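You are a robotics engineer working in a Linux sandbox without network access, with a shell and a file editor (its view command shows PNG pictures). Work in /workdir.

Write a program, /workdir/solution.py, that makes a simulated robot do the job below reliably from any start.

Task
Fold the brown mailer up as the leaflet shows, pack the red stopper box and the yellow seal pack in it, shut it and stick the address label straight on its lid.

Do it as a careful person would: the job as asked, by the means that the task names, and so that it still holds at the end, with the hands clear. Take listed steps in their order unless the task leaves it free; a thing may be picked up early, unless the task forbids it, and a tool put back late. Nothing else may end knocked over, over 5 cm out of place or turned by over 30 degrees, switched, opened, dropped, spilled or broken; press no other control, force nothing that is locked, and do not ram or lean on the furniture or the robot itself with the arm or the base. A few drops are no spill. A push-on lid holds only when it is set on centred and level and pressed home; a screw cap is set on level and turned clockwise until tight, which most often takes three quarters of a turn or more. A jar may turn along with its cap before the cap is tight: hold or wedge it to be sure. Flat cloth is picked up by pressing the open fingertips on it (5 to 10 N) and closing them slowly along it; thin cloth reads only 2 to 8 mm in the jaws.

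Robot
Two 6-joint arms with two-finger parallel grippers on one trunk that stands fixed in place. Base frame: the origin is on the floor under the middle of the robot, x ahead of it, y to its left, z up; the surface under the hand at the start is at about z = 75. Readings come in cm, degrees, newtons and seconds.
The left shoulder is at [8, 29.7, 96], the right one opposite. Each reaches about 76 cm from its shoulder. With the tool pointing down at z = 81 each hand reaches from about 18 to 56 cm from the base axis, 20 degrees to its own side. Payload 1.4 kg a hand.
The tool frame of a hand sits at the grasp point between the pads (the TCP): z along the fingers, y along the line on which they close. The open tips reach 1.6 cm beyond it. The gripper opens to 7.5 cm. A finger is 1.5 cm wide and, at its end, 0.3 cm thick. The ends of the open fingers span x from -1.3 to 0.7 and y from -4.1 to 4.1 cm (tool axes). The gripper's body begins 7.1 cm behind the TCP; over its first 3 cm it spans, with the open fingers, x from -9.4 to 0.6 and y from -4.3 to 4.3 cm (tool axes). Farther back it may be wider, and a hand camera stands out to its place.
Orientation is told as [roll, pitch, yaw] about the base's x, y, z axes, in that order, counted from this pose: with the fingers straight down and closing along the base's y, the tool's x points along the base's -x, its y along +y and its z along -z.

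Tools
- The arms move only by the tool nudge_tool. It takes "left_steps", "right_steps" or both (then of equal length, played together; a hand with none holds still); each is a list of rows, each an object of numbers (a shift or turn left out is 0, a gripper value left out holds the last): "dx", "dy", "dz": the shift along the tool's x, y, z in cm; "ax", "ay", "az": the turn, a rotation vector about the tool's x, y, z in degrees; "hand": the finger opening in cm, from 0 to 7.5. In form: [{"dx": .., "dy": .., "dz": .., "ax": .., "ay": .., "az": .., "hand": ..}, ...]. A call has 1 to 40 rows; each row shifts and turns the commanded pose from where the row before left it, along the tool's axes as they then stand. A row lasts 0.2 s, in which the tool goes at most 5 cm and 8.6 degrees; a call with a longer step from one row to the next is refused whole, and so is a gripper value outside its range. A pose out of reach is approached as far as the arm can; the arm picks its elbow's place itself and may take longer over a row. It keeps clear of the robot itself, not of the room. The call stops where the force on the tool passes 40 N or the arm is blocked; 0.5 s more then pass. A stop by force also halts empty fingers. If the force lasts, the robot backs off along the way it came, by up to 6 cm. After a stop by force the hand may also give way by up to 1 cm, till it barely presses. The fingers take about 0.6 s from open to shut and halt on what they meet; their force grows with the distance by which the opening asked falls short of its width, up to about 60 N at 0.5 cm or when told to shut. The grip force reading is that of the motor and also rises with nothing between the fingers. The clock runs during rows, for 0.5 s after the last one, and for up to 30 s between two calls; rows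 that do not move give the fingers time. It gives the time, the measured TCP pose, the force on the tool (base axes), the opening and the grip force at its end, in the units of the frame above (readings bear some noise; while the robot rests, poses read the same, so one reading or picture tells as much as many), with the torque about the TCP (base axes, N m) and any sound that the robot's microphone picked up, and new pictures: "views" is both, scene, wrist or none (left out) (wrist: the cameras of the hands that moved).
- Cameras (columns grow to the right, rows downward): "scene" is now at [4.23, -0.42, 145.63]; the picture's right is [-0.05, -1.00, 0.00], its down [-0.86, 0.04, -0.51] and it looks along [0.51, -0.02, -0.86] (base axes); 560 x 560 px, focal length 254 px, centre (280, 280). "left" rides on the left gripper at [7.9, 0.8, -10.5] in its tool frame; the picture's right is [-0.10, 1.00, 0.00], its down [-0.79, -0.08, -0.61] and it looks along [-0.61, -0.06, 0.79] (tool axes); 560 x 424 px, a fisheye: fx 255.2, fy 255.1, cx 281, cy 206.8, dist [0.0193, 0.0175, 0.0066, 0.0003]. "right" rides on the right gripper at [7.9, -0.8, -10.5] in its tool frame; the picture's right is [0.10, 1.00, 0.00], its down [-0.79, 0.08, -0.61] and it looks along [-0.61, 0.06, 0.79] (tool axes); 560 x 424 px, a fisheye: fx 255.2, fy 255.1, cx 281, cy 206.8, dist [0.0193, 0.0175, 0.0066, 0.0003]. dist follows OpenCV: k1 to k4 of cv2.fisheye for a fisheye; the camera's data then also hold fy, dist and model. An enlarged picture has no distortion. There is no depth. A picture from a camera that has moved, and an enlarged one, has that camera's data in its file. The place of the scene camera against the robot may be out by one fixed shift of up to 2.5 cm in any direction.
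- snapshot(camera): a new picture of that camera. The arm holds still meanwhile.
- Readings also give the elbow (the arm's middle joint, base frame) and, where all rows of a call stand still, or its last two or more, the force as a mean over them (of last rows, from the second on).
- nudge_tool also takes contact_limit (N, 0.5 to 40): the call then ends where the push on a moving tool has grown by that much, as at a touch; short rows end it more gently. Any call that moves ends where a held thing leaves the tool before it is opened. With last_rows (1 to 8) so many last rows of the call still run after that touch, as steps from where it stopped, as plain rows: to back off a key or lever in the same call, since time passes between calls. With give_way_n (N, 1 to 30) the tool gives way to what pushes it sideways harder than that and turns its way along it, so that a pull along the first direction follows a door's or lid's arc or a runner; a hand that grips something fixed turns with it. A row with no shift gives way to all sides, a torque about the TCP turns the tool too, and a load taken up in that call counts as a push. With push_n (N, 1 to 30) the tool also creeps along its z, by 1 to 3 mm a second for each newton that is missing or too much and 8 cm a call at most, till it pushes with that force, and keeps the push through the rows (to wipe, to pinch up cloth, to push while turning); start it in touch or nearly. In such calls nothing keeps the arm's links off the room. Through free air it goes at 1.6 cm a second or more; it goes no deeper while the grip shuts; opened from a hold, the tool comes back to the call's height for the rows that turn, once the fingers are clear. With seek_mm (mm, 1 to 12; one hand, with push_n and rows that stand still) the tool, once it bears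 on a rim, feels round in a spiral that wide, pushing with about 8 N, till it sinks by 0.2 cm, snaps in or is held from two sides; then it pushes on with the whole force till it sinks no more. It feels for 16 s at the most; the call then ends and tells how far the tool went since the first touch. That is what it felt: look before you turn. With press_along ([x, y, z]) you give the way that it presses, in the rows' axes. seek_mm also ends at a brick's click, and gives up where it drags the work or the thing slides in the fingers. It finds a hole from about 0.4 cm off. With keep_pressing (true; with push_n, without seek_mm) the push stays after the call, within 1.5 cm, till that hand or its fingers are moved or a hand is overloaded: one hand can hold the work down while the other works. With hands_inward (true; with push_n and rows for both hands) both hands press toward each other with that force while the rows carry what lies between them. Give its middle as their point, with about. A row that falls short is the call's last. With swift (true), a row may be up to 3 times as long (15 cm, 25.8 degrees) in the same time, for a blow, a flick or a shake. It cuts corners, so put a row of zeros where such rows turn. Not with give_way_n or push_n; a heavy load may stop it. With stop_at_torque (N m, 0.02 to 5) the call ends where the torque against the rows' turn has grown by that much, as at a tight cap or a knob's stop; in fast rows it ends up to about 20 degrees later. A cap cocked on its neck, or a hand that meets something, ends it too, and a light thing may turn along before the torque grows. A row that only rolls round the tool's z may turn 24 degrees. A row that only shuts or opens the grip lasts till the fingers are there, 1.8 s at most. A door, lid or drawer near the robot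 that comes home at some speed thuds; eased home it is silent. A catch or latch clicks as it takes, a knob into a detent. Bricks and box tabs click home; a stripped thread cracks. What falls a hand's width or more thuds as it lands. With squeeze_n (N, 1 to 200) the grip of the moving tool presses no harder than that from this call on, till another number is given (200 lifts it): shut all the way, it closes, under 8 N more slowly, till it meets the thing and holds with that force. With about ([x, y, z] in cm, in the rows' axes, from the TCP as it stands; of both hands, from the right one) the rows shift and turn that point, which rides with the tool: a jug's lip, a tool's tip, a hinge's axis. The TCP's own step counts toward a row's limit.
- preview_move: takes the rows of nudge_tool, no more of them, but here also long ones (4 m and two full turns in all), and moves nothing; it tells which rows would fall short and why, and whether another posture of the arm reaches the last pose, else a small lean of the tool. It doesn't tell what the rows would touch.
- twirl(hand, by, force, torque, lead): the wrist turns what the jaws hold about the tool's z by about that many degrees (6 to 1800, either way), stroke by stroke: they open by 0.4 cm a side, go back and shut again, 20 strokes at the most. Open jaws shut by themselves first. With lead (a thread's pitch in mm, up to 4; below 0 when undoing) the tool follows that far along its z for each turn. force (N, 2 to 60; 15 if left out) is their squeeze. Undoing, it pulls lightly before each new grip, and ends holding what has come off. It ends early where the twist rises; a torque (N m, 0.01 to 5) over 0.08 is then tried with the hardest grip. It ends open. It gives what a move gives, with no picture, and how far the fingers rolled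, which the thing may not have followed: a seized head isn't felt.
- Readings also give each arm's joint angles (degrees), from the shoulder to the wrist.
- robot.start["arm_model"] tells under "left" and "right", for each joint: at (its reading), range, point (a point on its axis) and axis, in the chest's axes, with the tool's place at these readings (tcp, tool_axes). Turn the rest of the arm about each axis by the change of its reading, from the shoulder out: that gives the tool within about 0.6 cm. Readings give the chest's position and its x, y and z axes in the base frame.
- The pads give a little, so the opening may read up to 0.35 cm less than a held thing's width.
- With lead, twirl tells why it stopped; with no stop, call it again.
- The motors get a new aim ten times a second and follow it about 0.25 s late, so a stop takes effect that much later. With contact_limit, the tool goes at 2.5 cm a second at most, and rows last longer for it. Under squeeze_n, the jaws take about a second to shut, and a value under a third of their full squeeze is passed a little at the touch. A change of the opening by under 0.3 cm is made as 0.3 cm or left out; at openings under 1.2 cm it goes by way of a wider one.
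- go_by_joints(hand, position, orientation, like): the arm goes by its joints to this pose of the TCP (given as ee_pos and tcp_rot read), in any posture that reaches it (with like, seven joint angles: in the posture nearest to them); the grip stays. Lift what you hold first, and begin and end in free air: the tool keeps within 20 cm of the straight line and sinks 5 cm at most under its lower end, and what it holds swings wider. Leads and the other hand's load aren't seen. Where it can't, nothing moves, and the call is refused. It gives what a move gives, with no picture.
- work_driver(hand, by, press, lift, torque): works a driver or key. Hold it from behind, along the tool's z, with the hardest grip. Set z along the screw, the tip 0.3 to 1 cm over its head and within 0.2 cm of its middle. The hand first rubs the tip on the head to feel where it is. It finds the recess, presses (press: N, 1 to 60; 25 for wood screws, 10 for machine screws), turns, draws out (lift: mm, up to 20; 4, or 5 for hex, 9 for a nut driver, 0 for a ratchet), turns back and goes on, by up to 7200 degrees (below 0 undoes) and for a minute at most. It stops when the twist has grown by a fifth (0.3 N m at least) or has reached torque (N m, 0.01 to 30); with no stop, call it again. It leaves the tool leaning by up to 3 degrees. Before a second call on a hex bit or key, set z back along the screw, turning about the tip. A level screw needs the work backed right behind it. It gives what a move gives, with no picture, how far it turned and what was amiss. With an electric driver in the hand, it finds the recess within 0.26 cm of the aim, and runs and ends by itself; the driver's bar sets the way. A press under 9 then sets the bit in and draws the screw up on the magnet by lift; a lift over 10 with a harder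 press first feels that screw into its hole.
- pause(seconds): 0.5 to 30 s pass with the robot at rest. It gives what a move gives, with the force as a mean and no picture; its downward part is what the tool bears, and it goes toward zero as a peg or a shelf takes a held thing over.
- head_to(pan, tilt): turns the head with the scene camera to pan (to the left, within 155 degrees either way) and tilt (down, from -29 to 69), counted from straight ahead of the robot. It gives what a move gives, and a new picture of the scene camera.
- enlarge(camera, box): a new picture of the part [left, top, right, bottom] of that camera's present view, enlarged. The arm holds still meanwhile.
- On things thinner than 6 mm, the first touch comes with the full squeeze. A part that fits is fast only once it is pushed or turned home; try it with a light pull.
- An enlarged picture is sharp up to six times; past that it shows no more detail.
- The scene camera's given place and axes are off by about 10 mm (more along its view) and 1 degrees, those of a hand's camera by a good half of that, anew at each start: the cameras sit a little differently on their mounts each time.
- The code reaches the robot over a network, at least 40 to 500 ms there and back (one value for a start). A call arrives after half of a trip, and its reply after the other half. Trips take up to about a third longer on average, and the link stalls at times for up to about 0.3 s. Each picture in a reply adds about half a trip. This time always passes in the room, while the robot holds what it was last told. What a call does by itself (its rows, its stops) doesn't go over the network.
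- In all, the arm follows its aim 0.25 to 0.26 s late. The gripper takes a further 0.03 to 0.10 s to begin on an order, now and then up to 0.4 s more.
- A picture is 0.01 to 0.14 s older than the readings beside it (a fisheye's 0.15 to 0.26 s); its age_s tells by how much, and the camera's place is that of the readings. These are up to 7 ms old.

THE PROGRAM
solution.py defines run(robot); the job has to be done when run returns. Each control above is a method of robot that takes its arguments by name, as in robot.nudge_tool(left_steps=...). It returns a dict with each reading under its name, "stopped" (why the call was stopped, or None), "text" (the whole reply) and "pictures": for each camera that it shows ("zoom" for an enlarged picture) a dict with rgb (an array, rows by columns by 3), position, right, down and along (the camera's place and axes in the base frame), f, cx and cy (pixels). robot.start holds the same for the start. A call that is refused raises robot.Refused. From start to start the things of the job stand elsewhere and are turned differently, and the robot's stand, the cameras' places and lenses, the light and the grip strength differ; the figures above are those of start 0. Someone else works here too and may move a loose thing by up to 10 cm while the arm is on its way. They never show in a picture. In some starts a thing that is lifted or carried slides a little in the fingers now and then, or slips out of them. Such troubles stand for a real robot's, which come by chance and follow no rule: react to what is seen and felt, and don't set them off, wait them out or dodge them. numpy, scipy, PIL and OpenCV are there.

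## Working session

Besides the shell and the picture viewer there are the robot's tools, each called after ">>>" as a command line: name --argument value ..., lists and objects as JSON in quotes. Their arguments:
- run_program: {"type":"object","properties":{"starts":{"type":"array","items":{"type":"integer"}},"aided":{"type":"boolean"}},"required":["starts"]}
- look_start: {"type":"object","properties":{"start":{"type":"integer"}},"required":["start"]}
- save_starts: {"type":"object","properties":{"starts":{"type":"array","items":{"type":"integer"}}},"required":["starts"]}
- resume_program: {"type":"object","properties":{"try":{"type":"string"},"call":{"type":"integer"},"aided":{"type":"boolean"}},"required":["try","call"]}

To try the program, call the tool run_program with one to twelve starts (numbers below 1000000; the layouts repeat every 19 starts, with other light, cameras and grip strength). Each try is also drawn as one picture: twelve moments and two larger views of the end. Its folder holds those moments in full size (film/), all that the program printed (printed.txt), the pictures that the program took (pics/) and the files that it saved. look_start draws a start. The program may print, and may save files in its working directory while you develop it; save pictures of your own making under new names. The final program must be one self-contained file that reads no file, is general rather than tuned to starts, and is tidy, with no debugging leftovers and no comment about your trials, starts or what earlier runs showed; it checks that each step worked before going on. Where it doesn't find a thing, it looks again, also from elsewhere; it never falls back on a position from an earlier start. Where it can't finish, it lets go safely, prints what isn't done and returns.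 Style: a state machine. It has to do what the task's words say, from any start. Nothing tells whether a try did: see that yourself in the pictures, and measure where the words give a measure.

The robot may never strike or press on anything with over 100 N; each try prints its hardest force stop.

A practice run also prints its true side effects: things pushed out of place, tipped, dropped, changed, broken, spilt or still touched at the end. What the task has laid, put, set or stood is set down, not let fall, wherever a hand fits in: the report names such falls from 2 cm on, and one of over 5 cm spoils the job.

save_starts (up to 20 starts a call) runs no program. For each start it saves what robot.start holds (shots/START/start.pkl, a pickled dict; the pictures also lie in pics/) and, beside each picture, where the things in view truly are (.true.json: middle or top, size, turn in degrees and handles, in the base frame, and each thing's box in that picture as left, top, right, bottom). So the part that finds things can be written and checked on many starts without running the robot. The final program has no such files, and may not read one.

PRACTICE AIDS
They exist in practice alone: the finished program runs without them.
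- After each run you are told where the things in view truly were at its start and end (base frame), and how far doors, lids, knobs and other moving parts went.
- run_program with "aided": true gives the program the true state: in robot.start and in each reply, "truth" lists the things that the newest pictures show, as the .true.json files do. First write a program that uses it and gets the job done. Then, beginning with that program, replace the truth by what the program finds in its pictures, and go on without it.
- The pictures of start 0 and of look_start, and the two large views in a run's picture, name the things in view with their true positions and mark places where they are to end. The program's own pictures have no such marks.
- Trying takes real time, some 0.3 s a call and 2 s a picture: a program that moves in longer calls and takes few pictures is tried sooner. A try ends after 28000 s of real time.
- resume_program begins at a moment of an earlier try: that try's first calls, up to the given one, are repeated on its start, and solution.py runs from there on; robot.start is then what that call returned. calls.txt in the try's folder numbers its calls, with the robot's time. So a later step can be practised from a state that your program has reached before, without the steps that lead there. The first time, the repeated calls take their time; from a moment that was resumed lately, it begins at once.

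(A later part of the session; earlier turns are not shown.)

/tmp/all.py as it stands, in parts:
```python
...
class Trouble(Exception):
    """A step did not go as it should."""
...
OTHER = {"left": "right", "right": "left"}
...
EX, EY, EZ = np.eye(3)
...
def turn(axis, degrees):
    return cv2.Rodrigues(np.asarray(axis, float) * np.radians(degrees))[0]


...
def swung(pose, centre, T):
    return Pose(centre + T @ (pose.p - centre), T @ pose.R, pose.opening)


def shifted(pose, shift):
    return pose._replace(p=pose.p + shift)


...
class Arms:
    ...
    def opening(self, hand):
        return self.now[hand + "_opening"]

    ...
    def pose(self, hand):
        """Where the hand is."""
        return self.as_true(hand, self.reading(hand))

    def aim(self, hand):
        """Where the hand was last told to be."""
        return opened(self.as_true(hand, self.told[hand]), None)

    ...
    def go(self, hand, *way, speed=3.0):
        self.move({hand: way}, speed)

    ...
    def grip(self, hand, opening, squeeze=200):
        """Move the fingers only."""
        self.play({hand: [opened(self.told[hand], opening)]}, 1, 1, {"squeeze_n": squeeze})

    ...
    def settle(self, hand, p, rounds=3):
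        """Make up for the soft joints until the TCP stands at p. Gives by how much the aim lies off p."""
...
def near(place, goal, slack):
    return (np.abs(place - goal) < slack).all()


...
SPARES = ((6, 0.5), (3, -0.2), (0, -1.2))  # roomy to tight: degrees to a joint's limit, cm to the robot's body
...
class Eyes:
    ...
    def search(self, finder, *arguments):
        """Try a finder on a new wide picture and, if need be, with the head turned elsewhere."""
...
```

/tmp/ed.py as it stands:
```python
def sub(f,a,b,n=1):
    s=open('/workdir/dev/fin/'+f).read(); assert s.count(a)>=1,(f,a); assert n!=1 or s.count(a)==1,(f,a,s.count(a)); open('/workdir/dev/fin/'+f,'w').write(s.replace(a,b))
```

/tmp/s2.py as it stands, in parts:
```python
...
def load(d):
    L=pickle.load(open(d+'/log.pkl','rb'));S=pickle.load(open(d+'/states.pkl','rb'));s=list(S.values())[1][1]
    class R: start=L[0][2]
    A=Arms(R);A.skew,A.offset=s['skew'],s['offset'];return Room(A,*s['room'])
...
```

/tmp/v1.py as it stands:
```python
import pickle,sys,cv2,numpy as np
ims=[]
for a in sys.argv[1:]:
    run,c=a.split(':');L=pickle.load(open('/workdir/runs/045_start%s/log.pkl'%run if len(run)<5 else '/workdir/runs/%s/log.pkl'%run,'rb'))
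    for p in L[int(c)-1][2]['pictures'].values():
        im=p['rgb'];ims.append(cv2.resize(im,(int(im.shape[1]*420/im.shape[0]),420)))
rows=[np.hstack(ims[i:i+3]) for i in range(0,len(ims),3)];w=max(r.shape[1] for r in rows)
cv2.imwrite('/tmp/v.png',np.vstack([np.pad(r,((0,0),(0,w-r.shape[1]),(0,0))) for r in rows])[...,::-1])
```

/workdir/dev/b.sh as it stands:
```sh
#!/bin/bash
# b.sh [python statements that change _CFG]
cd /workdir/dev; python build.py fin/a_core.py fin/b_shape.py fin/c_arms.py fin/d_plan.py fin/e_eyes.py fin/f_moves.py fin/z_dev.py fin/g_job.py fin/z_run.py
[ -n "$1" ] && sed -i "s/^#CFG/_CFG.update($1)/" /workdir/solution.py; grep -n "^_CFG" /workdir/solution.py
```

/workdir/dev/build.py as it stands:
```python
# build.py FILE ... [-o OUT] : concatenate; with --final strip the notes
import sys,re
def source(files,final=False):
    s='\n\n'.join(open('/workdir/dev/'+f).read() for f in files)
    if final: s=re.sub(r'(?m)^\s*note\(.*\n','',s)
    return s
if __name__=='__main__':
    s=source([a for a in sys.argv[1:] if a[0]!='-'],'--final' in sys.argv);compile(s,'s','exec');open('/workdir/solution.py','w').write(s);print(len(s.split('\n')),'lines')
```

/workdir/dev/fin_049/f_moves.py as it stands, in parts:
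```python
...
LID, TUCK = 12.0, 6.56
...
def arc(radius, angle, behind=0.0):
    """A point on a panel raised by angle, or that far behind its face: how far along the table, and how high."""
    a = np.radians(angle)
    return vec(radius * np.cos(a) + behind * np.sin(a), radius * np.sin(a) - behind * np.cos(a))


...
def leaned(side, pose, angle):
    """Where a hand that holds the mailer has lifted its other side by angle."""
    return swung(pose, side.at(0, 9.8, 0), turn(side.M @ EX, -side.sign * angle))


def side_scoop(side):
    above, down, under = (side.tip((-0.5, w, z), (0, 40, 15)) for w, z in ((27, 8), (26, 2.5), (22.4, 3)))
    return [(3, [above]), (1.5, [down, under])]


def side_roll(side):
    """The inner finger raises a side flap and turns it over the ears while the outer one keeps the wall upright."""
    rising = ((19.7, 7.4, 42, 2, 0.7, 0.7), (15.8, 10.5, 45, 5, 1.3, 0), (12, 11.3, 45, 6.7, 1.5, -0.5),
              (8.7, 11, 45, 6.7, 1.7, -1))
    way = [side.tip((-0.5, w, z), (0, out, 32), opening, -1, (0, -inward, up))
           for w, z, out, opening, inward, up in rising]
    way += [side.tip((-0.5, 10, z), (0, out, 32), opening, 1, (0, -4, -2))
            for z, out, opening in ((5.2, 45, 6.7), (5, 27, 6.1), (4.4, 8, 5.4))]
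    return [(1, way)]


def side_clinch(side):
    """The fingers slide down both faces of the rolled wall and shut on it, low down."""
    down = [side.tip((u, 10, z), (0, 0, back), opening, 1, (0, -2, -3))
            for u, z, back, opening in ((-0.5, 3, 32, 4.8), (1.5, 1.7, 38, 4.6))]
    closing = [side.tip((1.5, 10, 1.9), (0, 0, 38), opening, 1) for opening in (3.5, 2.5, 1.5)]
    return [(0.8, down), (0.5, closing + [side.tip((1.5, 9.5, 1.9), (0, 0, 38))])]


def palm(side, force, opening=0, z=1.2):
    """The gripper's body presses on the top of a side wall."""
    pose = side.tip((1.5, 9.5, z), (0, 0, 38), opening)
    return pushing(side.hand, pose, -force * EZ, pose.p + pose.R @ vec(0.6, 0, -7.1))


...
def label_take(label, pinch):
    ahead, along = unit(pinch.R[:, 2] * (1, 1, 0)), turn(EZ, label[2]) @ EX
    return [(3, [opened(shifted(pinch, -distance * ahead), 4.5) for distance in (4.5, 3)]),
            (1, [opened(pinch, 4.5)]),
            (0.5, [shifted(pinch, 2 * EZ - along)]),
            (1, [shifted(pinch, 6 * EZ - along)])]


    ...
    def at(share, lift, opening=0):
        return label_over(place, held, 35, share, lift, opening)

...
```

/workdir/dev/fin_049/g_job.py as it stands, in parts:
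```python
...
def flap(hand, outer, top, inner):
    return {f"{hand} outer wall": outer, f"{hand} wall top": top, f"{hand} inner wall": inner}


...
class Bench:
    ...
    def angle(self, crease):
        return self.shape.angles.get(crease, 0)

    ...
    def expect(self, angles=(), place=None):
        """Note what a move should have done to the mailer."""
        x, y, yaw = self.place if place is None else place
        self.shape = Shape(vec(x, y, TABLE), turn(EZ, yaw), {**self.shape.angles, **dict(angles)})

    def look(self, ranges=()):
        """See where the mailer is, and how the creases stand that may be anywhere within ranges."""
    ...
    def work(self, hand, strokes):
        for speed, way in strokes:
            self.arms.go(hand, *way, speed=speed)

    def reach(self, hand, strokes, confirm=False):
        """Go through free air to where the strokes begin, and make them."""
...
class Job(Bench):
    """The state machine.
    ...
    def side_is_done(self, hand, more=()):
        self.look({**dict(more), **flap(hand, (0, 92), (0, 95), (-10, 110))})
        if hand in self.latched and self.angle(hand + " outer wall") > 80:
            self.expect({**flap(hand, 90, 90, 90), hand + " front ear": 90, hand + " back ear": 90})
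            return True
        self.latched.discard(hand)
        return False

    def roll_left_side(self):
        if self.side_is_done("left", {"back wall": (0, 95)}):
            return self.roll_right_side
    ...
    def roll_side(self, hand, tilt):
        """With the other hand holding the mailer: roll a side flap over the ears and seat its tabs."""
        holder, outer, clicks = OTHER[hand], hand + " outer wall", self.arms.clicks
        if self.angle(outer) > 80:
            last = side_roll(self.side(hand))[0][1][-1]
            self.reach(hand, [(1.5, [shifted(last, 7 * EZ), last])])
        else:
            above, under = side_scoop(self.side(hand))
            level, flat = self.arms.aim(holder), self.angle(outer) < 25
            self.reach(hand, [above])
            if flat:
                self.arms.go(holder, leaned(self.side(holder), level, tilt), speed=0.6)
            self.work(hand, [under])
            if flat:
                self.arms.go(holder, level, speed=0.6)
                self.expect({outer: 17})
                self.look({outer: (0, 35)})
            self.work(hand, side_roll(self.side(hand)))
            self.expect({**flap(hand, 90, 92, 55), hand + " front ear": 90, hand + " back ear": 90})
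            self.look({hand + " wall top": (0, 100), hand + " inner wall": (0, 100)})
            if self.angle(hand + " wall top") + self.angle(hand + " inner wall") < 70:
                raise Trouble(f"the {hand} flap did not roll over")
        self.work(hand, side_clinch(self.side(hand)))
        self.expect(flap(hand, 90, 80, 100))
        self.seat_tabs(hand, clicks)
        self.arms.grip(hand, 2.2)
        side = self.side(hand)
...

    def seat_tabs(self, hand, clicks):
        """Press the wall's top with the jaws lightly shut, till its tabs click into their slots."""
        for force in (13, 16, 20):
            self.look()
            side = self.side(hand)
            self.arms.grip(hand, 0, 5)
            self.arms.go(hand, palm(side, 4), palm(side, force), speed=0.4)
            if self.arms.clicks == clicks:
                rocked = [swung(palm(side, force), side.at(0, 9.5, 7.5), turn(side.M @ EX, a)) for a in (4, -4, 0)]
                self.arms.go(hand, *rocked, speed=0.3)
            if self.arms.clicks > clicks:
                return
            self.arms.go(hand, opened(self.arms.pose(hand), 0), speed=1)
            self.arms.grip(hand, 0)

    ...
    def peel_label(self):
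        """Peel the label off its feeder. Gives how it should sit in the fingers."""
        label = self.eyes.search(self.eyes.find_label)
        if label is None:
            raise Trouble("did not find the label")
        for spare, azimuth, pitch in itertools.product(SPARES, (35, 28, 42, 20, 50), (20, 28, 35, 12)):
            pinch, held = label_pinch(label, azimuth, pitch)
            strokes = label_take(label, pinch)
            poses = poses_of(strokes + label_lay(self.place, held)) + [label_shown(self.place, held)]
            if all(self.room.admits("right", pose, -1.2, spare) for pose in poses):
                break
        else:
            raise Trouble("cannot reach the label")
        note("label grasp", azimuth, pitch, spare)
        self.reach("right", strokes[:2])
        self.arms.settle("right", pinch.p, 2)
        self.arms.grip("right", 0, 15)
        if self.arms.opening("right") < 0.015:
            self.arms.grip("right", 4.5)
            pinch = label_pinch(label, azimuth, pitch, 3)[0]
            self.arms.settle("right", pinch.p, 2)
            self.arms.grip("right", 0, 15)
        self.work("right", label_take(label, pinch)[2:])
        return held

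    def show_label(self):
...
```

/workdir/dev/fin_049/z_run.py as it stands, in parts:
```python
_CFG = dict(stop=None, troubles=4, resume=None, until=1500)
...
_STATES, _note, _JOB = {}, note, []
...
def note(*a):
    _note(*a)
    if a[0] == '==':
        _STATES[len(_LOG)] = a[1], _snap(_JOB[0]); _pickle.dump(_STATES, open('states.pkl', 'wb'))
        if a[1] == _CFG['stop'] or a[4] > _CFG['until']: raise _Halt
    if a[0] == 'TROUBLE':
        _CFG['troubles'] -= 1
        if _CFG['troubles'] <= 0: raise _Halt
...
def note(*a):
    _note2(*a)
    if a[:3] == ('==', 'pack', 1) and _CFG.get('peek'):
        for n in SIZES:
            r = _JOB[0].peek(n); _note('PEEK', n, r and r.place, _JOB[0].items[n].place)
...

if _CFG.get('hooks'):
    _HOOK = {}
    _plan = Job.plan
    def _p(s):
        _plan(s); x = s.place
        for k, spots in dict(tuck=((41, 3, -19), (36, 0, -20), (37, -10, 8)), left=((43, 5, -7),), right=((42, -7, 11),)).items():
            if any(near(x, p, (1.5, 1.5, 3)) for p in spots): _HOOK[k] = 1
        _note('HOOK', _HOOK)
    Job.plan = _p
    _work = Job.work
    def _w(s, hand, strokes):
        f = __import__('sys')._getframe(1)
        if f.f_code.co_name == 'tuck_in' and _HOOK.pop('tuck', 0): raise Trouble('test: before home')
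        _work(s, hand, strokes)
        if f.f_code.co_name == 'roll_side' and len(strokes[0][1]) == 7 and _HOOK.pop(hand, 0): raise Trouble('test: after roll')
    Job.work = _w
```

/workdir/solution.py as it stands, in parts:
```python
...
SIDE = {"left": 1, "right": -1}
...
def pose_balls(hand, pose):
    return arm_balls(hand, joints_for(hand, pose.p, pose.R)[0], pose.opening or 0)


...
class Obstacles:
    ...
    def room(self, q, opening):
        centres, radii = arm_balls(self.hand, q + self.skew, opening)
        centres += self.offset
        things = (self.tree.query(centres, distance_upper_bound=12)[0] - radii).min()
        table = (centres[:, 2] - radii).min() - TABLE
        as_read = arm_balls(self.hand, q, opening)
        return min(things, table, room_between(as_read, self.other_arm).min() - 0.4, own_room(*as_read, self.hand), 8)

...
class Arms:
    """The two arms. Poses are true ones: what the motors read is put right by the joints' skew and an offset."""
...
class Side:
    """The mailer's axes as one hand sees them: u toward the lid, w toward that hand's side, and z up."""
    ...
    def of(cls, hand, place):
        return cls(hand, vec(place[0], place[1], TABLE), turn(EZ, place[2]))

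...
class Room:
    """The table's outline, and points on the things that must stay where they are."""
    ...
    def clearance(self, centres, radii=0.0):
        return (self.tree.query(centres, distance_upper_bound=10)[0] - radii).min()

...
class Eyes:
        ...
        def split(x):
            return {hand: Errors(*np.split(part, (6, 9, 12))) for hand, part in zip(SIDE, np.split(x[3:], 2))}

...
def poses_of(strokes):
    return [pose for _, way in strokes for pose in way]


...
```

```bash
cd /workdir/dev; cat > /tmp/c3.py <<'E'
import glob,pickle
for d in sorted(glob.glob('/workdir/runs/04[5679]_start*')+glob.glob('/workdir/runs/05*_start*')):
    if d.endswith('1143'): continue
    L=pickle.load(open(d+'/log.pkl','rb'));o=[]
    for k,(n,a,r,*_) in enumerate(L[:-2]):
        if n=='nudge_tool' and a.get('squeeze_n')==5:
            h='left' if 'left_steps' in a else 'right';r1,r2=L[k+1][2],L[k+2][2]
            o.append('%s%.0f>%.0f%s'%(h[0],r[h+'_grasp_force'],r1[h+'_grasp_force'],'*' if r1.get('heard') else '+' if r2.get('heard') else '-'))
    print(d[-4:],*o,end=' | ')
E
python /tmp/c3.py
```

```text
t570 l7>7* r7>7* | t573 | t574 | t575 l9>6* r9>7* | t576 | t578 l9>6* r9>7* | t580 l9>6* r9>6* | t582 l9>7* r9>6* | t583 l9>7* r7>7* | t584 l25>25- l25>25+ r6>7* | t586 l8>5* r9>6* | t588 | t761 l9>7* r6>6* | t762 l36>35- l36>36- l36>36+ r41>8+ | t763 l9>8* r6>7* | t764 l7>7* r26>26- r26>26+ | t766 l10>7* r9>6* | t767 l9>7* r7>7* | t769 l7>8* r7>8* | t770 l9>6* r17>18+ | t771 l8>6* r9>5* | t775 l9>7* r9>6* | t777 l10>7* r6>6* | t778 l8>6* r8>5* | t769 l7>7* r6>7* | t950 l7>7* r7>7* | t953 | t955 l9>6* r8>6* | t956 l10>7* r10>7* | t958 l9>6* r6>7* | t962 l10>6* r38>38- r38>38+ | t963 l7>7* r7>7* | t964 l10>7* r6>7* | t965 l6>8* r6>7* | t966 l8>5* r8>6* | t967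 l6>7* r6>6* | 1141 l10>6* r9>6* | 1142 l24>23+ r38>38+ | 1144 l7>7* r6>8* | 1146 l6>7* r7>7* | 1147 l7>6* r7>7* | 1149 l7>7* r40>40- r40>40- r40>40- r46>46- | 1150 l8>9* r10>6* | 1151 l9>9* r36>36+ | 1152 l9>6* r7>7* | 1157 l9>6* r6>7* | 1158 l34>34- l33>34- l34>34- l34>33- r9>5* | 
```

```bash
cd /workdir/dev; cat > /tmp/p1.py <<'E'
exec(open('/tmp/ed.py').read())
sub('f_moves.py','''def side_scoop(side):
''','''def ear_nudge(side, u):
    """The shut fingertips push in an upright ear that stands out over the side flap."""
    def tip(w, z, force=None):
        return side.tip((u, w, z), (0, 0, 38), force=force)

    return [(3, [tip(13.2, 11), tip(13.2, 3.5)]), (0.8, [tip(9, 3.5, (0, -3, 0))]), (2, [tip(12, 3.5), tip(12, 11)])]


def side_scoop(side):
''')
sub('f_moves.py','''def side_roll(side):
''','''def side_prise(side):
    """For a flap that is kinked at its top: the shut fingertips go on under the outer wall, and then bend that up."""
    def tip(angle, push=0.0):
        return side.tip((-0.5, *arc(5.2, angle, 0.5) + (9.83, 0.12)), (0, 45, 32), force=(0, *arc(0, angle, -push)))

    up, down = [tip(angle, 3) for angle in range(35, 86, 10)], [tip(angle) for angle in (70, 50, 30)]
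    return [(1, [tip(25)])], [(1, up + down + side_scoop(side)[1][1][-1:])]


def side_roll(side):
''')
sub('f_moves.py','''def side_clinch(side):
''','''def side_straddle(side):
    """The open fingers come down on both sides of a wall that is rolled already."""
    return [(1.5, [side.tip((-0.5, 8.8, z), (0, 0, 32), 6) for z in (11, 4.4)])]


def side_clinch(side):
''')
sub('g_job.py','''        self.latched.discard(hand)
        return False
''','''        self.latched.discard(hand)
        if self.angle(hand + " outer wall") < 25:
            self.look({hand + " front ear": (50, 100), hand + " back ear": (50, 100)})
        return False
''')
sub('g_job.py','''        holder, outer, clicks = OTHER[hand], hand + " outer wall", self.arms.clicks
        if self.angle(outer) > 80:
            last = side_roll(self.side(hand))[0][1][-1]
            self.reach(hand, [(1.5, [shifted(last, 7 * EZ), last])])
        else:
            above, under = side_scoop(self.side(hand))
            level, flat = self.arms.aim(holder), self.angle(outer) < 25
            self.reach(hand, [above])
            if flat:
                self.arms.go(holder, leaned(self.side(holder), level, tilt), speed=0.6)
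            self.work(hand, [under])
            if flat:
                self.arms.go(holder, level, speed=0.6)
                self.expect({outer: 17})
                self.look({outer: (0, 35)})
            self.work(hand, side_roll(self.side(hand)))
''','''        outer, clicks = self.angle(hand + " outer wall"), self.arms.clicks
        if outer > 80:
            self.reach(hand, side_straddle(self.side(hand)))
        else:
            if outer < 25:
                self.start_side(hand, tilt)
            else:
                self.reach(hand, side_scoop(self.side(hand)))
            self.work(hand, side_roll(self.side(hand)))
''')
sub('g_job.py','''    def seat_tabs(self, hand, clicks):
        """Press the wall's top with the jaws lightly shut, till its tabs click into their slots."""
''','''    def start_side(self, hand, tilt):
        """With the ears out of the way, the other hand tips the mailer so that a finger gets under the flat flap."""
        holder, outer, side = OTHER[hand], hand + " outer wall", self.side(hand)
        for ear, u in ((hand + " front ear", -2), (hand + " back ear", 2)):
            if self.angle(ear) < 77:
                self.reach(hand, ear_nudge(side, u))
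                self.expect({ear: 85})
        above, under = side_scoop(side)
        level, kinked = self.arms.aim(holder), self.angle(hand + " wall top") + self.angle(hand + " inner wall") > 35
        self.reach(hand, [above])
        self.arms.go(holder, leaned(self.side(holder), level, tilt), speed=0.6)
        self.work(hand, [under] + side_prise(side)[0] * kinked)
        self.arms.go(holder, level, speed=0.6)
        self.expect({outer: 17})
        self.look({outer: (0, 35)})
        self.work(hand, side_prise(self.side(hand))[1] * kinked)

    def seat_tabs(self, hand, clicks):
        """Press the wall's top till its tabs click into their slots. It slides only while it is not pinched."""
''')
sub('g_job.py','''            self.arms.go(hand, palm(side, 4), palm(side, force), speed=0.4)
            if self.arms.clicks == clicks:
                rocked = [swung(palm(side, force), side.at(0, 9.5, 7.5), turn(side.M @ EX, a)) for a in (4, -4, 0)]
                self.arms.go(hand, *rocked, speed=0.3)
            if self.arms.clicks > clicks:
                return
''','''            loose = palm(side, force, 1.3)
            rocked = [swung(loose, side.at(0, 9.5, 7.5), turn(side.M @ EX, angle)) for angle in (4, -4, 0)]
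            for way in ([palm(side, 4), palm(side, force)], [loose] * 3, rocked):
                self.arms.go(hand, *way, speed=0.4)
                if self.arms.clicks > clicks:
                    return
''')
E
python /tmp/p1.py; grep -n -A4 '^def arc\|^def blend\|^def swung' fin/*.py | cut -c1-150; cat > /tmp/f1.py <<'E'
import glob,pickle,re,numpy as np
for d in sorted(glob.glob('/workdir/runs/04[679]_start*')):
    L=pickle.load(open(d+'/log.pkl','rb'));S=pickle.load(open(d+'/states.pkl','rb'));last={};o=[]
    for k,(n,a,r,*_) in enumerate(L):
        for t in r.get('truth',[]):
            if t['name']=='label feeder':
                p=np.array([*(t.get('middle') or t.get('top'))[:2],t.get('turn',0)],float)
                if last and (np.abs(p-last['p'])>(0.4,0.4,1.5)).any(): o.append((last['k'],k+1,[v[0] for c,v in S.items() if c<=k][-1],np.round(p-last['p'],1).tolist()))
                last=dict(p=p,k=k+1)
    if o: print(d[-13:],o,re.findall('label grasp.*',open(d+'/log.txt').read()))
E
python /tmp/f1.py
```

```text
fin/a_core.py:137:def swung(pose, centre, T):
fin/a_core.py-138-    return Pose(centre + T @ (pose.p - centre), T @ pose.R, pose.opening)
fin/a_core.py-139-
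fin/a_core.py-140-
fin/a_core.py-141-def shifted(pose, shift):
--
fin/a_core.py:158:def blend(a, b, shift_share, turn_share):
fin/a_core.py-159-    return Pose(a.p + shift_share * (b.p - a.p), a.R @ from_rotvec(turn_share * rotvec(a.R.T @ b.R)), b.opening)
fin/a_core.py-160-
fin/a_core.py-161-
fin/a_core.py-162-# ---- The shapes of the mailer and of the robot ----
--
fin/f_moves.py:18:def arc(radius, angle, behind=0.0):
fin/f_moves.py-19-    """A point on a panel raised by angle, or that far behind its face: how far along the table, and how high."""
fin/f_moves.py-20-    a = np.radians(angle)
fin/f_moves.py-21-    return vec(radius * np.cos(a) + behind * np.sin(a), radius * np.sin(a) - behind * np.cos(a))
fin/f_moves.py-22-Traceback (most recent call last):
  File "/tmp/f1.py", line 7, in <module>
    p=np.array([*(t.get('middle') or t.get('top'))[:2],t.get('turn',0)],float)
                 ~~~~~~~~~~~~~~~~~~~~~~~~~~~~~~~~~^^^^
TypeError: 'NoneType' object is not subscriptable
```

```bash
cd /workdir/dev; python - <<'E'
import pickle
L=pickle.load(open('/workdir/runs/049_start1151/log.pkl','rb'))
print(next(t for n,a,r,*_ in L for t in r.get('truth',[]) if t['name']=='label feeder'))
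E
```

```text
{'name': 'label feeder', 'centre': [42.1, -36.7, 78.7], 'size': [12.0, 11.8, 7.5], 'yaw': -67.0, 'tilt': 0, 'foot_top_z': [75.0, 82.5]}
```

```bash
cd /workdir/dev; sed -i "s/(t.get('middle') or t.get('top'))\[:2\],t.get('turn',0)/t['centre'][:2],t['yaw']/" /tmp/f1.py; python /tmp/f1.py; awk '/^def label_pinch/{f=1} /^def label_shown/{f=0} f' fin/f_moves.py
```

```text
/046_start762 [(402, 403, 'stick_label', [-0.4, -0.5, 0.0])] ['label grasp 35 28 (6, 0.5)']
/047_start953 [(45, 54, 'fold_back_ears', [0.5, -0.6, -3.0])] []
049_start1146 [(415, 416, 'stick_label', [-1.0, -0.3, 1.0])] ['label grasp 42 20 (6, 0.5)']
049_start1151 [(367, 368, 'stick_label', [-1.2, -0.9, -4.0])] ['label grasp 35 20 (6, 0.5)']
def label_pinch(label, azimuth, pitch, bite=2.1):
    """The hand round the label's free end, and how it then holds the label."""
    M = turn(EZ, label[2])
    ahead = turn(EZ, azimuth) @ M[:, 0]
    level = axes(ahead, np.cross(EZ, ahead))
    R, tip = turn(level[:, 0], pitch) @ level, vec(bite - LABEL[0] / 2, -azimuth / 25, 0)
    return Pose(put(tip + EZ * FEEDER[2], label) - R @ TIP, R, 0), Held(level.T @ M, tip)


def label_take(label, pinch):
    ahead, along = unit(pinch.R[:, 2] * (1, 1, 0)), turn(EZ, label[2]) @ EX
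    return [(3, [opened(shifted(pinch, -distance * ahead), 4.5) for distance in (4.5, 3)]),
            (1, [opened(pinch, 4.5)]),
            (0.5, [shifted(pinch, 2 * EZ - along)]),
            (1, [shifted(pinch, 6 * EZ - along)])]


def label_over(place, held, pitch, share, lift, opening=0):
    """The hand that has the label over the lid, far end down by pitch, with that share of its length drawn out."""
    length = LABEL[0] / 2 - held.tip[0]
    tip = put(vec(LABEL[0] / 2 - share * length, held.tip[1] - 1.75, 7.5 + lift * length), place)
    R = turn(EZ, place[2]) @ turn(EY, pitch) @ held.axes.T
    return Pose(tip - R @ TIP, R, opening)
```

```bash
cd /workdir/runs; sed -n '/== stick_label 1/,/^376 /p' 049_start1151/log.txt | cut -c1-150;  sed -n '/== stick_label 1/,/^424 /p' 049_start1146/log.txt | cut -c1-150; cd /workdir/dev; python /tmp/v1.py 049_start1151:367 049_start1151:368 049_start1146:416
```

```text
358 == stick_label 1 t 758.50
359   look 0.85 [41.6,7.3,6.1] lid 91
360 on lid 0.26 -0.02 -0.25 0.00
362 label 0.85 [38.5,-37.9,21.9] 0.93
362 label grasp 35 20 (6, 0.5)
363    . r t765 tip [35.8,-43.2,83.2] F [0.2,-3.2,-1.3] o 4.50
364    . r t767 tip [37.4,-40.6,83.2] F [0.2,-2.0,-0.9] o 4.50
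365    . r t768 tip [37.8,-40.5,83.1] F [0.1,-1.6,-0.9] o 4.50
366    . r t771 tip [37.7,-40.5,82.8] F [-0.5,-2.6,0.5] o 0.82
367    . r t773 tip [37.2,-40.5,83.3] F [7.5,2.9,-11.1] o 0.74
368    . r t775 tip [36.7,-41.1,89.0] F [0.5,-0.1,-0.6] o 0.02
369   T addres [38.5,-38.5,86.9] 22.0 27; label  [40.7,-37.5,78.7] -72.0 0
369   look 0.84 [41.6,7.3,6.1]
370    . r t784 tip [38.9,3.5,87.4] F [-0.3,-1.3,1.8] o 0.02
371   T addres [41.9,4.8,85.8] 3.0 29; Rwing 89
371 in hand -0.11 -0.37 -3.41 0.86
372    . r t785 tip [40.4,4.0,87.3] F [-2.8,-0.7,0.0] o 0.02
373    . r t788 tip [39.9,3.9,83.5] F [1.0,-0.6,0.4] o 0.02
374    . l t793 tip [43.5,6.2,84.8] F [2.2,-0.7,0.6] o 0.00
375    . l t795 tip [43.3,6.3,83.4] F [-0.8,0.9,7.0] o 0.00
376    . r t798 tip [37.7,3.7,83.9] F [2.7,0.4,0.6] o 1.31
404 == stick_label 1 t 771.50
405   look 0.86 [41.4,6.4,0.1] lid 91
406 on lid 0.26 -0.02 -0.28 0.00
408 label 1.06 [50.7,-22.9,-11.9] 0.98
408 label grasp 42 20 (6, 0.5)
409    . r t781 tip [46.5,-25.4,81.9] F [-0.1,-0.1,1.2] o 4.53
410    . r t782 tip [49.2,-24.0,81.9] F [-1.0,0.1,0.3] o 4.53
411    . r t786 tip [49.3,-23.9,82.0] F [-1.1,-0.5,-0.2] o 0.00
412    . r t787 tip [49.2,-23.9,82.0] F [0.2,-0.6,0.0] o 4.50
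413    . r t788 tip [50.0,-24.1,81.8] F [-0.6,1.4,1.4] o 4.50
414    . r t791 tip [49.6,-24.0,81.5] F [0.8,-0.9,0.3] o 0.50
415    . r t793 tip [49.3,-24.2,81.6] F [8.8,3.3,-8.6] o 0.56
416    . r t796 tip [48.8,-24.0,87.0] F [0.8,0.7,-0.6] o 0.06
417   T addres [51.3,-23.2,86.1] -1.0 27; label  [53.9,-24.2,78.7] -100.0 0; Rwing 89; mailer [74.2,-28.1,88.3] -91.0 0
417   look 0.86 [41.4,6.4,0.1]
418    . r t799 tip [39.4,2.7,86.3] F [-1.3,-1.7,1.4] o 0.06
419   T addres [41.3,4.6,85.8] 10.0 29
419 in hand -0.26 -0.16 10.33 0.87
420    . r t801 tip [41.0,3.1,86.6] F [-0.6,-0.1,-0.2] o 0.06
421    . r t804 tip [40.4,3.1,82.5] F [-0.4,-0.2,1.8] o 0.06
422    . l t808 tip [43.6,5.7,84.2] F [0.2,-0.8,0.6] o 0.00
423    . l t810 tip [43.4,5.8,82.7] F [-1.1,1.2,6.5] o 0.00
424    . r t813 tip [37.5,3.0,82.3] F [0.4,-0.8,-2.9] o 1.24Traceback (most recent call last):
  File "/tmp/v1.py", line 7, in <module>
    rows=[np.hstack(ims[i:i+3]) for i in range(0,len(ims),3)];w=max(r.shape[1] for r in rows)
                                                                ~~~^^^^^^^^^^^^^^^^^^^^^^^^^^
ValueError: max() iterable argument is empty
```

```bash
cd /workdir/dev; cat > /tmp/f2.py <<'E'
import glob,pickle,re,numpy as np
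for d in sorted(glob.glob('/workdir/runs/04[5679]_start*')+glob.glob('/workdir/runs/05*_start*')):
    L=pickle.load(open(d+'/log.pkl','rb'));T=open(d+'/log.txt').read();o=[]
    m=re.search(r'label [\d.]+ (\[.*?\]) .*\n(\d+) label grasp (\d+) (\d+)',T)
    if not m: continue
    tr=[t for n,a,r,*_ in L[:int(m[2])] for t in r.get('truth',[]) if t['name']=='address label'][-1]
    e=np.array(eval(m[1]));a=np.radians(e[2]);err=(e[:2]-tr['centre'][:2])@np.array([[np.cos(a),-np.sin(a)],[np.sin(a),np.cos(a)]])
    for k,(n,a,r,*_) in enumerate(L):
        if a and a.get('squeeze_n')==15: o.append('%.2f>%.2f>%.2f'%(r['right_opening'],L[k+1][2]['right_opening'],L[k+2][2]['right_opening']))
    h=re.search('in hand (\S+) (\S+)',T)
    print(d[-4:],m[3],m[4],'err',np.round(err,1),*o,'| u',h and h[1])
E
python /tmp/f2.py; python - <<'E'
import pickle,cv2,numpy as np
L=pickle.load(open('/workdir/runs/049_start1151/log.pkl','rb'));a=L[361][2]['pictures']['zoom']['rgb']
L=pickle.load(open('/workdir/runs/049_start1146/log.pkl','rb'));b=L[407][2]['pictures']['zoom']['rgb']
cv2.imwrite('/tmp/v.png',np.hstack([cv2.resize(x,(480,480)) for x in (a,b)])[...,::-1])
E
```

```text
t570 42 35 err [-0.1  0.4] 0.66>0.03>0.03 | u -1.21
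t575 35 20 err [-0.4  0.5] 0.50>0.52>0.02 | u -0.53
t578 35 20 err [-0.3  0.7] 0.03>0.03>0.03 | u -0.80
t582 35 20 err [-0.2  0.3] 0.49>0.02>0.02 | u -1.02
t583 35 28 err [-0.1  0.2] 0.13>0.01>0.01 | u -1.69
t584 42 20 err [-0.3  0.2] 0.03>0.03>0.03 | u -1.10
t586 35 20 err [-0.2  0.6] 0.03>0.03>0.03 | u -1.36
t761 35 20 err [-0.5  0.1] 0.04>0.01>0.01 | u -0.67
t762 35 28 err [0.2 0.6] 0.63>0.65>0.04 | u -1.53
t763 35 20 err [-0.5  0.2] 0.03>0.03>0.03 | u -0.53
t764 35 28 err [-0.3  0.5] 0.03>0.02>0.02 | u -1.51
t766 50 20 err [-0.5  0.2] 0.00>4.44>4.44 1.16>0.00>0.00 | u -0.59
t767 35 20 err [-0.3  0.1] 0.04>0.02>0.02 | u -1.47
t770 35 20 err [-0.7  0.5] 0.02>0.02>0.02 | u -1.26
t771 35 20 err [0.1 0.4] 0.62>0.03>0.03 | u -1.37
t775 35 35 err [0.  0.6] 0.67>0.02>0.02 | u -2.21
t777 35 20 err [-0.3  0.5] 0.11>0.04>0.04 | u -1.29
t778 35 20 err [-0.5  0.4] 0.03>0.03>0.03 | u -1.18
t769 35 20 err [-0.5 -0. ] 0.04>0.04>0.04 | u -0.83
t950 35 20 err [-0.1  0.3] 0.53>0.57>0.04 | u -0.74
t955 35 20 err [-0.6  0.4] 0.04>0.04>0.04 | u -1.17
t956 35 20 err [-0.5  0.2] 0.05>0.03>0.03 | u -0.80
t958 35 20 err [-0.1  0.6] 1.28>0.03>0.03 | u 0.40
t963 42 20 err [0.2 0.2] 0.06>0.04>0.04 | u -1.11
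t964 42 20 err [-0.3  0.3] 0.04>0.04>0.04 | u -1.11
t965 35 35 err [0.1 0.4] 0.68>0.04>0.04 | u -1.78
t966 35 20 err [-0.4  0.6] 0.08>0.04>0.04 | u -1.04
t967 35 20 err [-0.2  0.5] 0.13>0.06>0.06 | u -1.10
1141 35 20 err [-0.2  0.4] 0.10>0.05>0.02 | u -1.13
1142 35 28 err [-0.2  0.5] 0.65>0.65>0.03 | u -1.36
1144 35 28 err [-0.4  0.4] 0.03>0.03>0.03 | u -1.10
1146 42 20 err [-0.5  0.1] 0.00>4.50>4.50 0.50>0.56>0.06 | u -0.26
1147 35 20 err [-0.2  0.1] 0.03>0.02>0.02 | u -1.44
1149 35 20 err [-0.5  0.5] 0.13>0.05>0.05 | u -1.05
1150 35 20 err [-0.8  0.1] 0.03>0.03>0.03 | u -0.70
1151 35 20 err [0.2 0.3] 0.82>0.74>0.02 | u -0.11
1152 35 20 err [-0.3  0.5] 0.11>0.04>0.04 | u -0.69
1157 35 20 err [-0.5  0.2] 0.04>0.02>0.02 | u -1.09
1158 35 20 err [-0.5  0.4] 0.06>0.03>0.03 | u -1.10/tmp/f2.py:10: SyntaxWarning: invalid escape sequence '\S'
  h=re.search('in hand (\S+) (\S+)',T)
```

View /tmp/v.png

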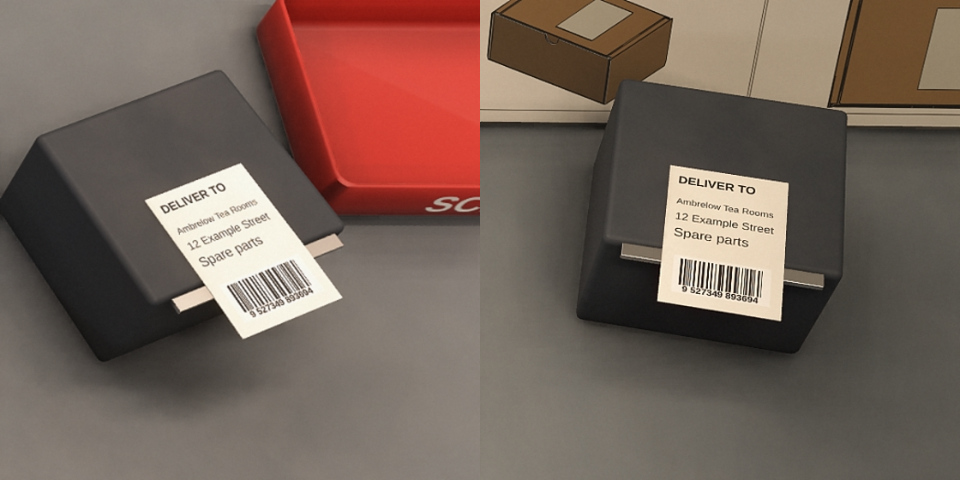

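```bash
cd /workdir/dev; cat > /tmp/p2.py <<'E'
exec(open('/tmp/ed.py').read())
sub('f_moves.py','def label_pinch(label, azimuth, pitch, bite=2.1):','def label_pinch(label, azimuth, pitch, bite):')
sub('g_job.py','''        for spare, azimuth, pitch in itertools.product(SPARES, (35, 28, 42, 20, 50), (20, 28, 35, 12)):
            pinch, held = label_pinch(label, azimuth, pitch)
''','''        bite = min(2.9, 1.35 + 0.5 * self.visits[self.stick_label])
        for spare, azimuth, pitch in itertools.product(SPARES, (35, 28, 42, 20, 50), (20, 28, 35, 12)):
            pinch, held = label_pinch(label, azimuth, pitch, bite)
''')
sub('g_job.py','''        self.arms.settle("right", pinch.p, 2)
        self.arms.grip("right", 0, 15)
        if self.arms.opening("right") < 0.015:
            self.arms.grip("right", 4.5)
            pinch = label_pinch(label, azimuth, pitch, 3)[0]
            self.arms.settle("right", pinch.p, 2)
            self.arms.grip("right", 0, 15)
        self.work("right", label_take(label, pinch)[2:])
        return held
''','''        for less in (0, 0.7, 1.3, 1.8):
            pinch = label_pinch(label, azimuth, pitch, bite - less)[0]
            self.arms.settle("right", pinch.p, 2)
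            self.arms.grip("right", 0, 15)
            note("pinch", bite - less, self.arms.opening("right"), self.arms.pose("right").p - pinch.p)
            if self.arms.opening("right") < 0.3:
                self.work("right", label_take(label, pinch)[2:])
                return held
            self.arms.grip("right", self.arms.opening("right") + 1)
        raise Trouble("the fingers keep catching the feeder's bar with the label")
''')
s=open('/workdir/dev/fin/z_run.py').read()
s=s[:s.index("if _CFG.get('hooks'):")]+'''if _CFG.get('hooks'):
    _HOOK = {}
    _plan = Job.plan
    def _p(s):
        _plan(s); x = s.place
        for k, spots in dict(kink=((41, 3, -19), (36, 0, -20), (41, -3, 9)), ear=((43, 5, -7), (37, -10, 8)), left=((42, -7, 11),), right=((36, 0, 5),),
                             deep=((40, 8, -18), (30, 0, -7), (43, 5, -7), (42, -7, 11))).items():
            if any(near(x, p, (1.5, 1.5, 3)) for p in spots): _HOOK[k] = 1
        _note('HOOK', _HOOK)
    Job.plan = _p
    _start = Job.start_side
    def _s(s, hand, tilt):
        if hand == 'right' and ('kink' in _HOOK or 'ear' in _HOOK):
            side = s.side(hand)
            def tip(w, z, force=None): return side.tip((2, w, z), (0, 0, 38), force=force)
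            s.reach(hand, [(3, [tip(6.5, 11), tip(6.5, 3.5)]), (0.8, [tip(12.9, 3.5, (0, 2.5, 0))]), (2, [tip(9, 3.5), tip(9, 11), tip(24, 12)])])
            s.look({'right back ear': (40, 100)})
            if _HOOK.pop('kink', 0): s.expect({'right back ear': 85, 'right front ear': 85})
            _HOOK.pop('ear', 0)
        _start(s, hand, tilt)
    Job.start_side = _s
    _seat = Job.seat_tabs
    def _t(s, hand, clicks):
        if _HOOK.pop(hand, 0): return
        _seat(s, hand, clicks)
    Job.seat_tabs = _t
    _pinch = label_pinch
    def label_pinch(label, azimuth, pitch, bite):
        return _pinch(label, azimuth, pitch, bite + 1.0 * ('deep' in _HOOK))
'''
open('/workdir/dev/fin/z_run.py','w').write(s)
E
python /tmp/p2.py; grep -n 'label_pinch' fin/*.py | cut -c1-140; cat id.sh; (timeout 500 ./id.sh 2>&1 | tail -22 | cut -c1-170)
```

```text
fin/f_moves.py:362:def label_pinch(label, azimuth, pitch, bite):
fin/f_moves.py:468:            Need("right", poses_of(label_lay(place, label_pinch(place, 35, 20)[1])), dab(left, 2, -0.5))]
fin/g_job.py:842:            pinch, held = label_pinch(label, azimuth, pitch, bite)
fin/g_job.py:852:            pinch = label_pinch(label, azimuth, pitch, bite - less)[0]
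fin/z_run.py:73:    _pinch = label_pinch
fin/z_run.py:74:    def label_pinch(label, azimuth, pitch, bite):
#!/bin/bash
cd /workdir/dev; (python ideal.py 0 1 2 3 4 5 6 7 8 9 10 $1 > /tmp/o1 2>&1 & python ideal.py 11 12 13 14 15 16 17 18 $1 > /tmp/o2 2>&1; wait); cat /tmp/o1 /tmp/o2 | grep -v "label grasp\|Done\|preview\|^Trouble\|l(30, 0, 0, 0, 0)" | sed 's/\.0\([],]\)/\1/g' | tr -s ' ' | tr '\n' ';' | sed 's/== layout/\n/g' | sed "s/Traceback.*/TB/; s/stations[^;]*;//; s/scoop right (.right., 25);//; s/calls [0-9]* //" | cut -c1-420

 0;TB
 1;TB
 2;TB
 3;TB
 4;TB
 5;TB
 6;TB
 7;TB
 8;TB
 9;TB
 10;TB
 11;TB
 12;TB
 13;TB
 14;TB
 15;TB
 16;TB
 17;TB
 18;TB
```

```bash
cd /workdir/dev; cat > /tmp/p3.py <<'E'
exec(open('/tmp/ed.py').read())
sub('f_moves.py','def label_pinch(label, azimuth, pitch, bite):','def label_pinch(label, azimuth, pitch, bite=BITE):')
sub('g_job.py','bite = min(2.9, 1.35 + 0.5 * self.visits[self.stick_label])','bite = BITE + 0.5 * min(2, self.visits[self.stick_label] - 1)')
sub('z_run.py','def label_pinch(label, azimuth, pitch, bite):','def label_pinch(label, azimuth, pitch, bite=BITE):')
E
python /tmp/p3.py; sed -n '1,17p' fin/f_moves.py
```

```text
# ---- The hands' strokes ----

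# A stroke is a speed (cm a row) and the poses that a hand passes at that speed.
CREASE = 1.6
EAR = 8.5
HINGE = vec(6.25, 0, 7.2)
LID, TUCK = 12.0, 6.56
SEATS = {"yellow seal pack": -3.3, "red stopper box": 3.1}
POSTURES = (((38, 8, 10), (0, 30, 15)), ((33, 12, 10), (-60, 0, 0)), ((40, 10, 12), (90, 25, 0)),
            ((36, 10, 10), (0, 0, 22)), ((30, 4, 12), (0, 20, 0)))
LOOKOUTS = (((54, 33, 23), (40, 20, 23)), ((38, 33, 25), (0, 0, 15)))


def poses_of(strokes):
    return [pose for _, way in strokes for pose in way]
```

```bash
cd /workdir/dev; python - <<'E'
exec(open('/tmp/ed.py').read())
sub('f_moves.py','LID, TUCK = 12.0, 6.56\n','LID, TUCK = 12.0, 6.56\nBITE = 1.85  # how far in from its free end the label is pinched\n')
E
grep -n 'CREASE\b' fin/*.py | head -3; (timeout 500 ./id.sh 2>&1 | tail -22 | cut -c1-170)
```

```text
fin/f_moves.py:4:CREASE = 1.6
fin/f_moves.py:128:def wall_push(side, angle, radius=5.5, force=CREASE * 19 / 5.5, gap=0.0):
fin/f_moves.py:167:    lever = CREASE * 19 * min(1, angle / 14) / down

 0;  plan 0.6s;  t 853 cpu 13 bodyr shut_lid/fold_wings/lower_lid -0.4;
 1;  plan 0.8s; shove (('back', 1), ('front', -1)) [35,2,0];  t 874 cpu 15 ;
 2;  plan 2.2s;  aside red stopper box l(0, 0, 0, 0, 0) [23.8,29.3,-47] [29.5,26,-49.7]; t 928 cpu 15 ;
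 3;  plan 0.4s; shove (('front', -1), ('wing', 1)) [39.1,0.6,-89.7]; shove (('front', 1), ('wing', -1)) [35,2,0];  t 938 cpu 13 ;
 4;  plan 1.6s; scoop right ('right', 35); t 850 cpu 15 ;
 5;  plan 0.7s;  t 894 cpu 16 ;
 6;  plan 10.6s; aside red stopper box r(30, 0, 0, 10, 180) [20.7,21.5,-82] None; aside red stopper box r(30, 0, 0, 10, 180) [20.7,21.5,-82] None; aside red stopper box r
 7;  plan 2.4s;  aside yellow seal pack l(45, 0, -22, 0, 0) [64.3,23.8,73] [38.5,27.5,-44.4]; t 874 cpu 19 ;
 8;  plan 1.4s; shove (('back', 1), ('front', -1)) [35,2,0];  t 908 cpu 14 fixedr fold_back_ears/shove/together 0.6;
 9;  plan 0.6s;  aside yellow seal pack l(52, 0, 0, 0, 0) [71.4,25.8,-42] [67,32,-18.1]; t 873 cpu 13 ;
 10;  plan 2.1s;  t 902 cpu 17 ;
 11;  plan 0.8s;  aside red stopper box l(45, 0, -12, 0, 0) [69.1,27,55] [67,33.5,-16.7]; t 881 cpu 14 Jl shut_lid/fold_wings/leave_wing -0.5;
 12;  plan 0.4s; shove (('front', -1), ('wing', 1)) [41.6,-3.9,-117.1]; aside yellow seal pack l(30, 0, 12, 0, 0) [62,17.2,-81] [55,29,38.8]; shove (('front', -1), ('wing
 13;  plan 30.3s; scoop left ('left', 35); t 875 cpu 42 ;
 14;  plan 3.9s;  t 865 cpu 16 ;
 15;  plan 10.3s; shove (('back', 1), ('front', -1)) [34,5,0];  t 917 cpu 24 ;
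 16;  plan 0.5s; shove (('wing', 1), ('wing', -1)) [35,2,0];  t 880 cpu 14 ;
 17;  plan 0.6s; aside yellow seal pack l(52, 3, 17, 0, 0) [75.7,12.2,-44] [53.5,33.5,4.2];  t 895 cpu 18 ;
 18;  plan 2.3s;  t 907 cpu 20 bodyl shut_lid/fold_wings/leave_wing -0.3;
```

```bash
cd /workdir/dev; ./b.sh "troubles=6,until=1200,hooks=1"; cat > /tmp/k1.py <<'E'
exec(open('/workdir/dev/rp.py').read().split("if __name__")[0])
import glob
for d in sorted(glob.glob('/workdir/runs/049_start*'))[:12:2]:
    L=pickle.load(open(d+'/log.pkl','rb'));S=pickle.load(open(d+'/states.pkl','rb'));s=list(S.values())[-1][1]
    class R: start=L[0][2]
    A=Arms(R);A.skew,A.offset=s['skew'],s['offset'];room=Room(A,*s['room'])
    for h in SIDE:
        side=Side.of(h,s['stations'][h+' side']);o=[]
        for nm,st in dict(n1=ear_nudge(side,-2),n2=ear_nudge(side,2),p=sum(side_prise(side),[]),s=side_straddle(side),roll=side_roll(side)).items():
            P=poses_of(st);sp=np.array([A.spare(h,p) for p in P]).min(0)
            o.append(f"{nm} {sp[0]:.0f}/{sp[1]:.1f}/{min(room.clearance(*pose_balls(h,p)) for p in P):.1f}/z{min((pose_balls(h,p)[0][:,2]-pose_balls(h,p)[1]).min() for p in P)-75:.1f}")
        print(d[-4:],h,*o)
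E
python /tmp/k1.py; python /tmp/lint.py; grep -c . /workdir/solution.py
```

```text
2969 lines
2894:_CFG = dict(stop=None, troubles=4, resume=None, until=1500)
2895:_CFG.update(troubles=6,until=1200,hooks=1)
1141 left n1 33/3.8/inf/z3.3 n2 38/7.9/inf/z3.3 p 24/5.8/inf/z1.5 s 37/6.1/inf/z4.2 roll 27/5.7/inf/z4.3
1141 right n1 30/8.1/inf/z3.3 n2 34/12.1/inf/z3.3 p 39/10.2/3.9/z1.5 s 34/10.3/inf/z4.2 roll 34/9.8/inf/z4.3
1143 left n1 34/3.8/inf/z3.3 n2 38/7.8/inf/z3.3 p 27/5.9/inf/z1.5 s 38/6.1/inf/z4.2 roll 29/5.7/inf/z4.3
1143 right n1 29/7.8/inf/z3.3 n2 33/11.8/inf/z3.3 p 40/9.9/6.3/z1.5 s 33/10.0/inf/z4.2 roll 33/9.5/inf/z4.3
1146 left n1 32/2.3/inf/z3.3 n2 39/6.3/inf/z3.3 p 19/3.8/inf/z1.5 s 38/4.9/inf/z4.2 roll 21/3.9/inf/z4.4
1146 right n1 30/7.0/inf/z3.3 n2 34/10.9/inf/z3.3 p 35/8.6/1.3/z1.5 s 34/9.6/inf/z4.2 roll 33/8.7/5.5/z4.4
1149 left n1 35/4.6/inf/z3.3 n2 40/8.6/inf/z3.3 p 27/6.6/inf/z1.5 s 40/6.8/inf/z4.2 roll 30/6.7/inf/z4.3
1149 right n1 30/7.9/inf/z3.3 n2 34/11.9/inf/z3.3 p 41/10.1/6.4/z1.5 s 34/10.2/inf/z4.2 roll 34/9.8/inf/z4.3
1151 left n1 28/1.7/inf/z3.3 n2 35/5.7/inf/z3.3 p 19/3.7/inf/z1.5 s 37/4.0/inf/z4.2 roll 22/3.6/inf/z4.3
1151 right n1 28/7.4/inf/z3.3 n2 32/11.4/inf/z3.3 p 40/9.5/4.2/z1.5 s 32/9.7/inf/z4.2 roll 32/9.2/inf/z4.3
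1157 left n1 35/3.7/inf/z3.3 n2 39/7.7/inf/z3.3 p 28/5.9/inf/z1.5 s 39/6.1/inf/z4.2 roll 30/5.9/inf/z4.3
1157 right n1 29/7.7/inf/z3.3 n2 33/11.7/inf/z3.3 p 40/9.9/7.7/z1.5 s 33/10.0/inf/z4.2 roll 33/9.5/inf/z4.3
unused []
undefined set()
2429
```

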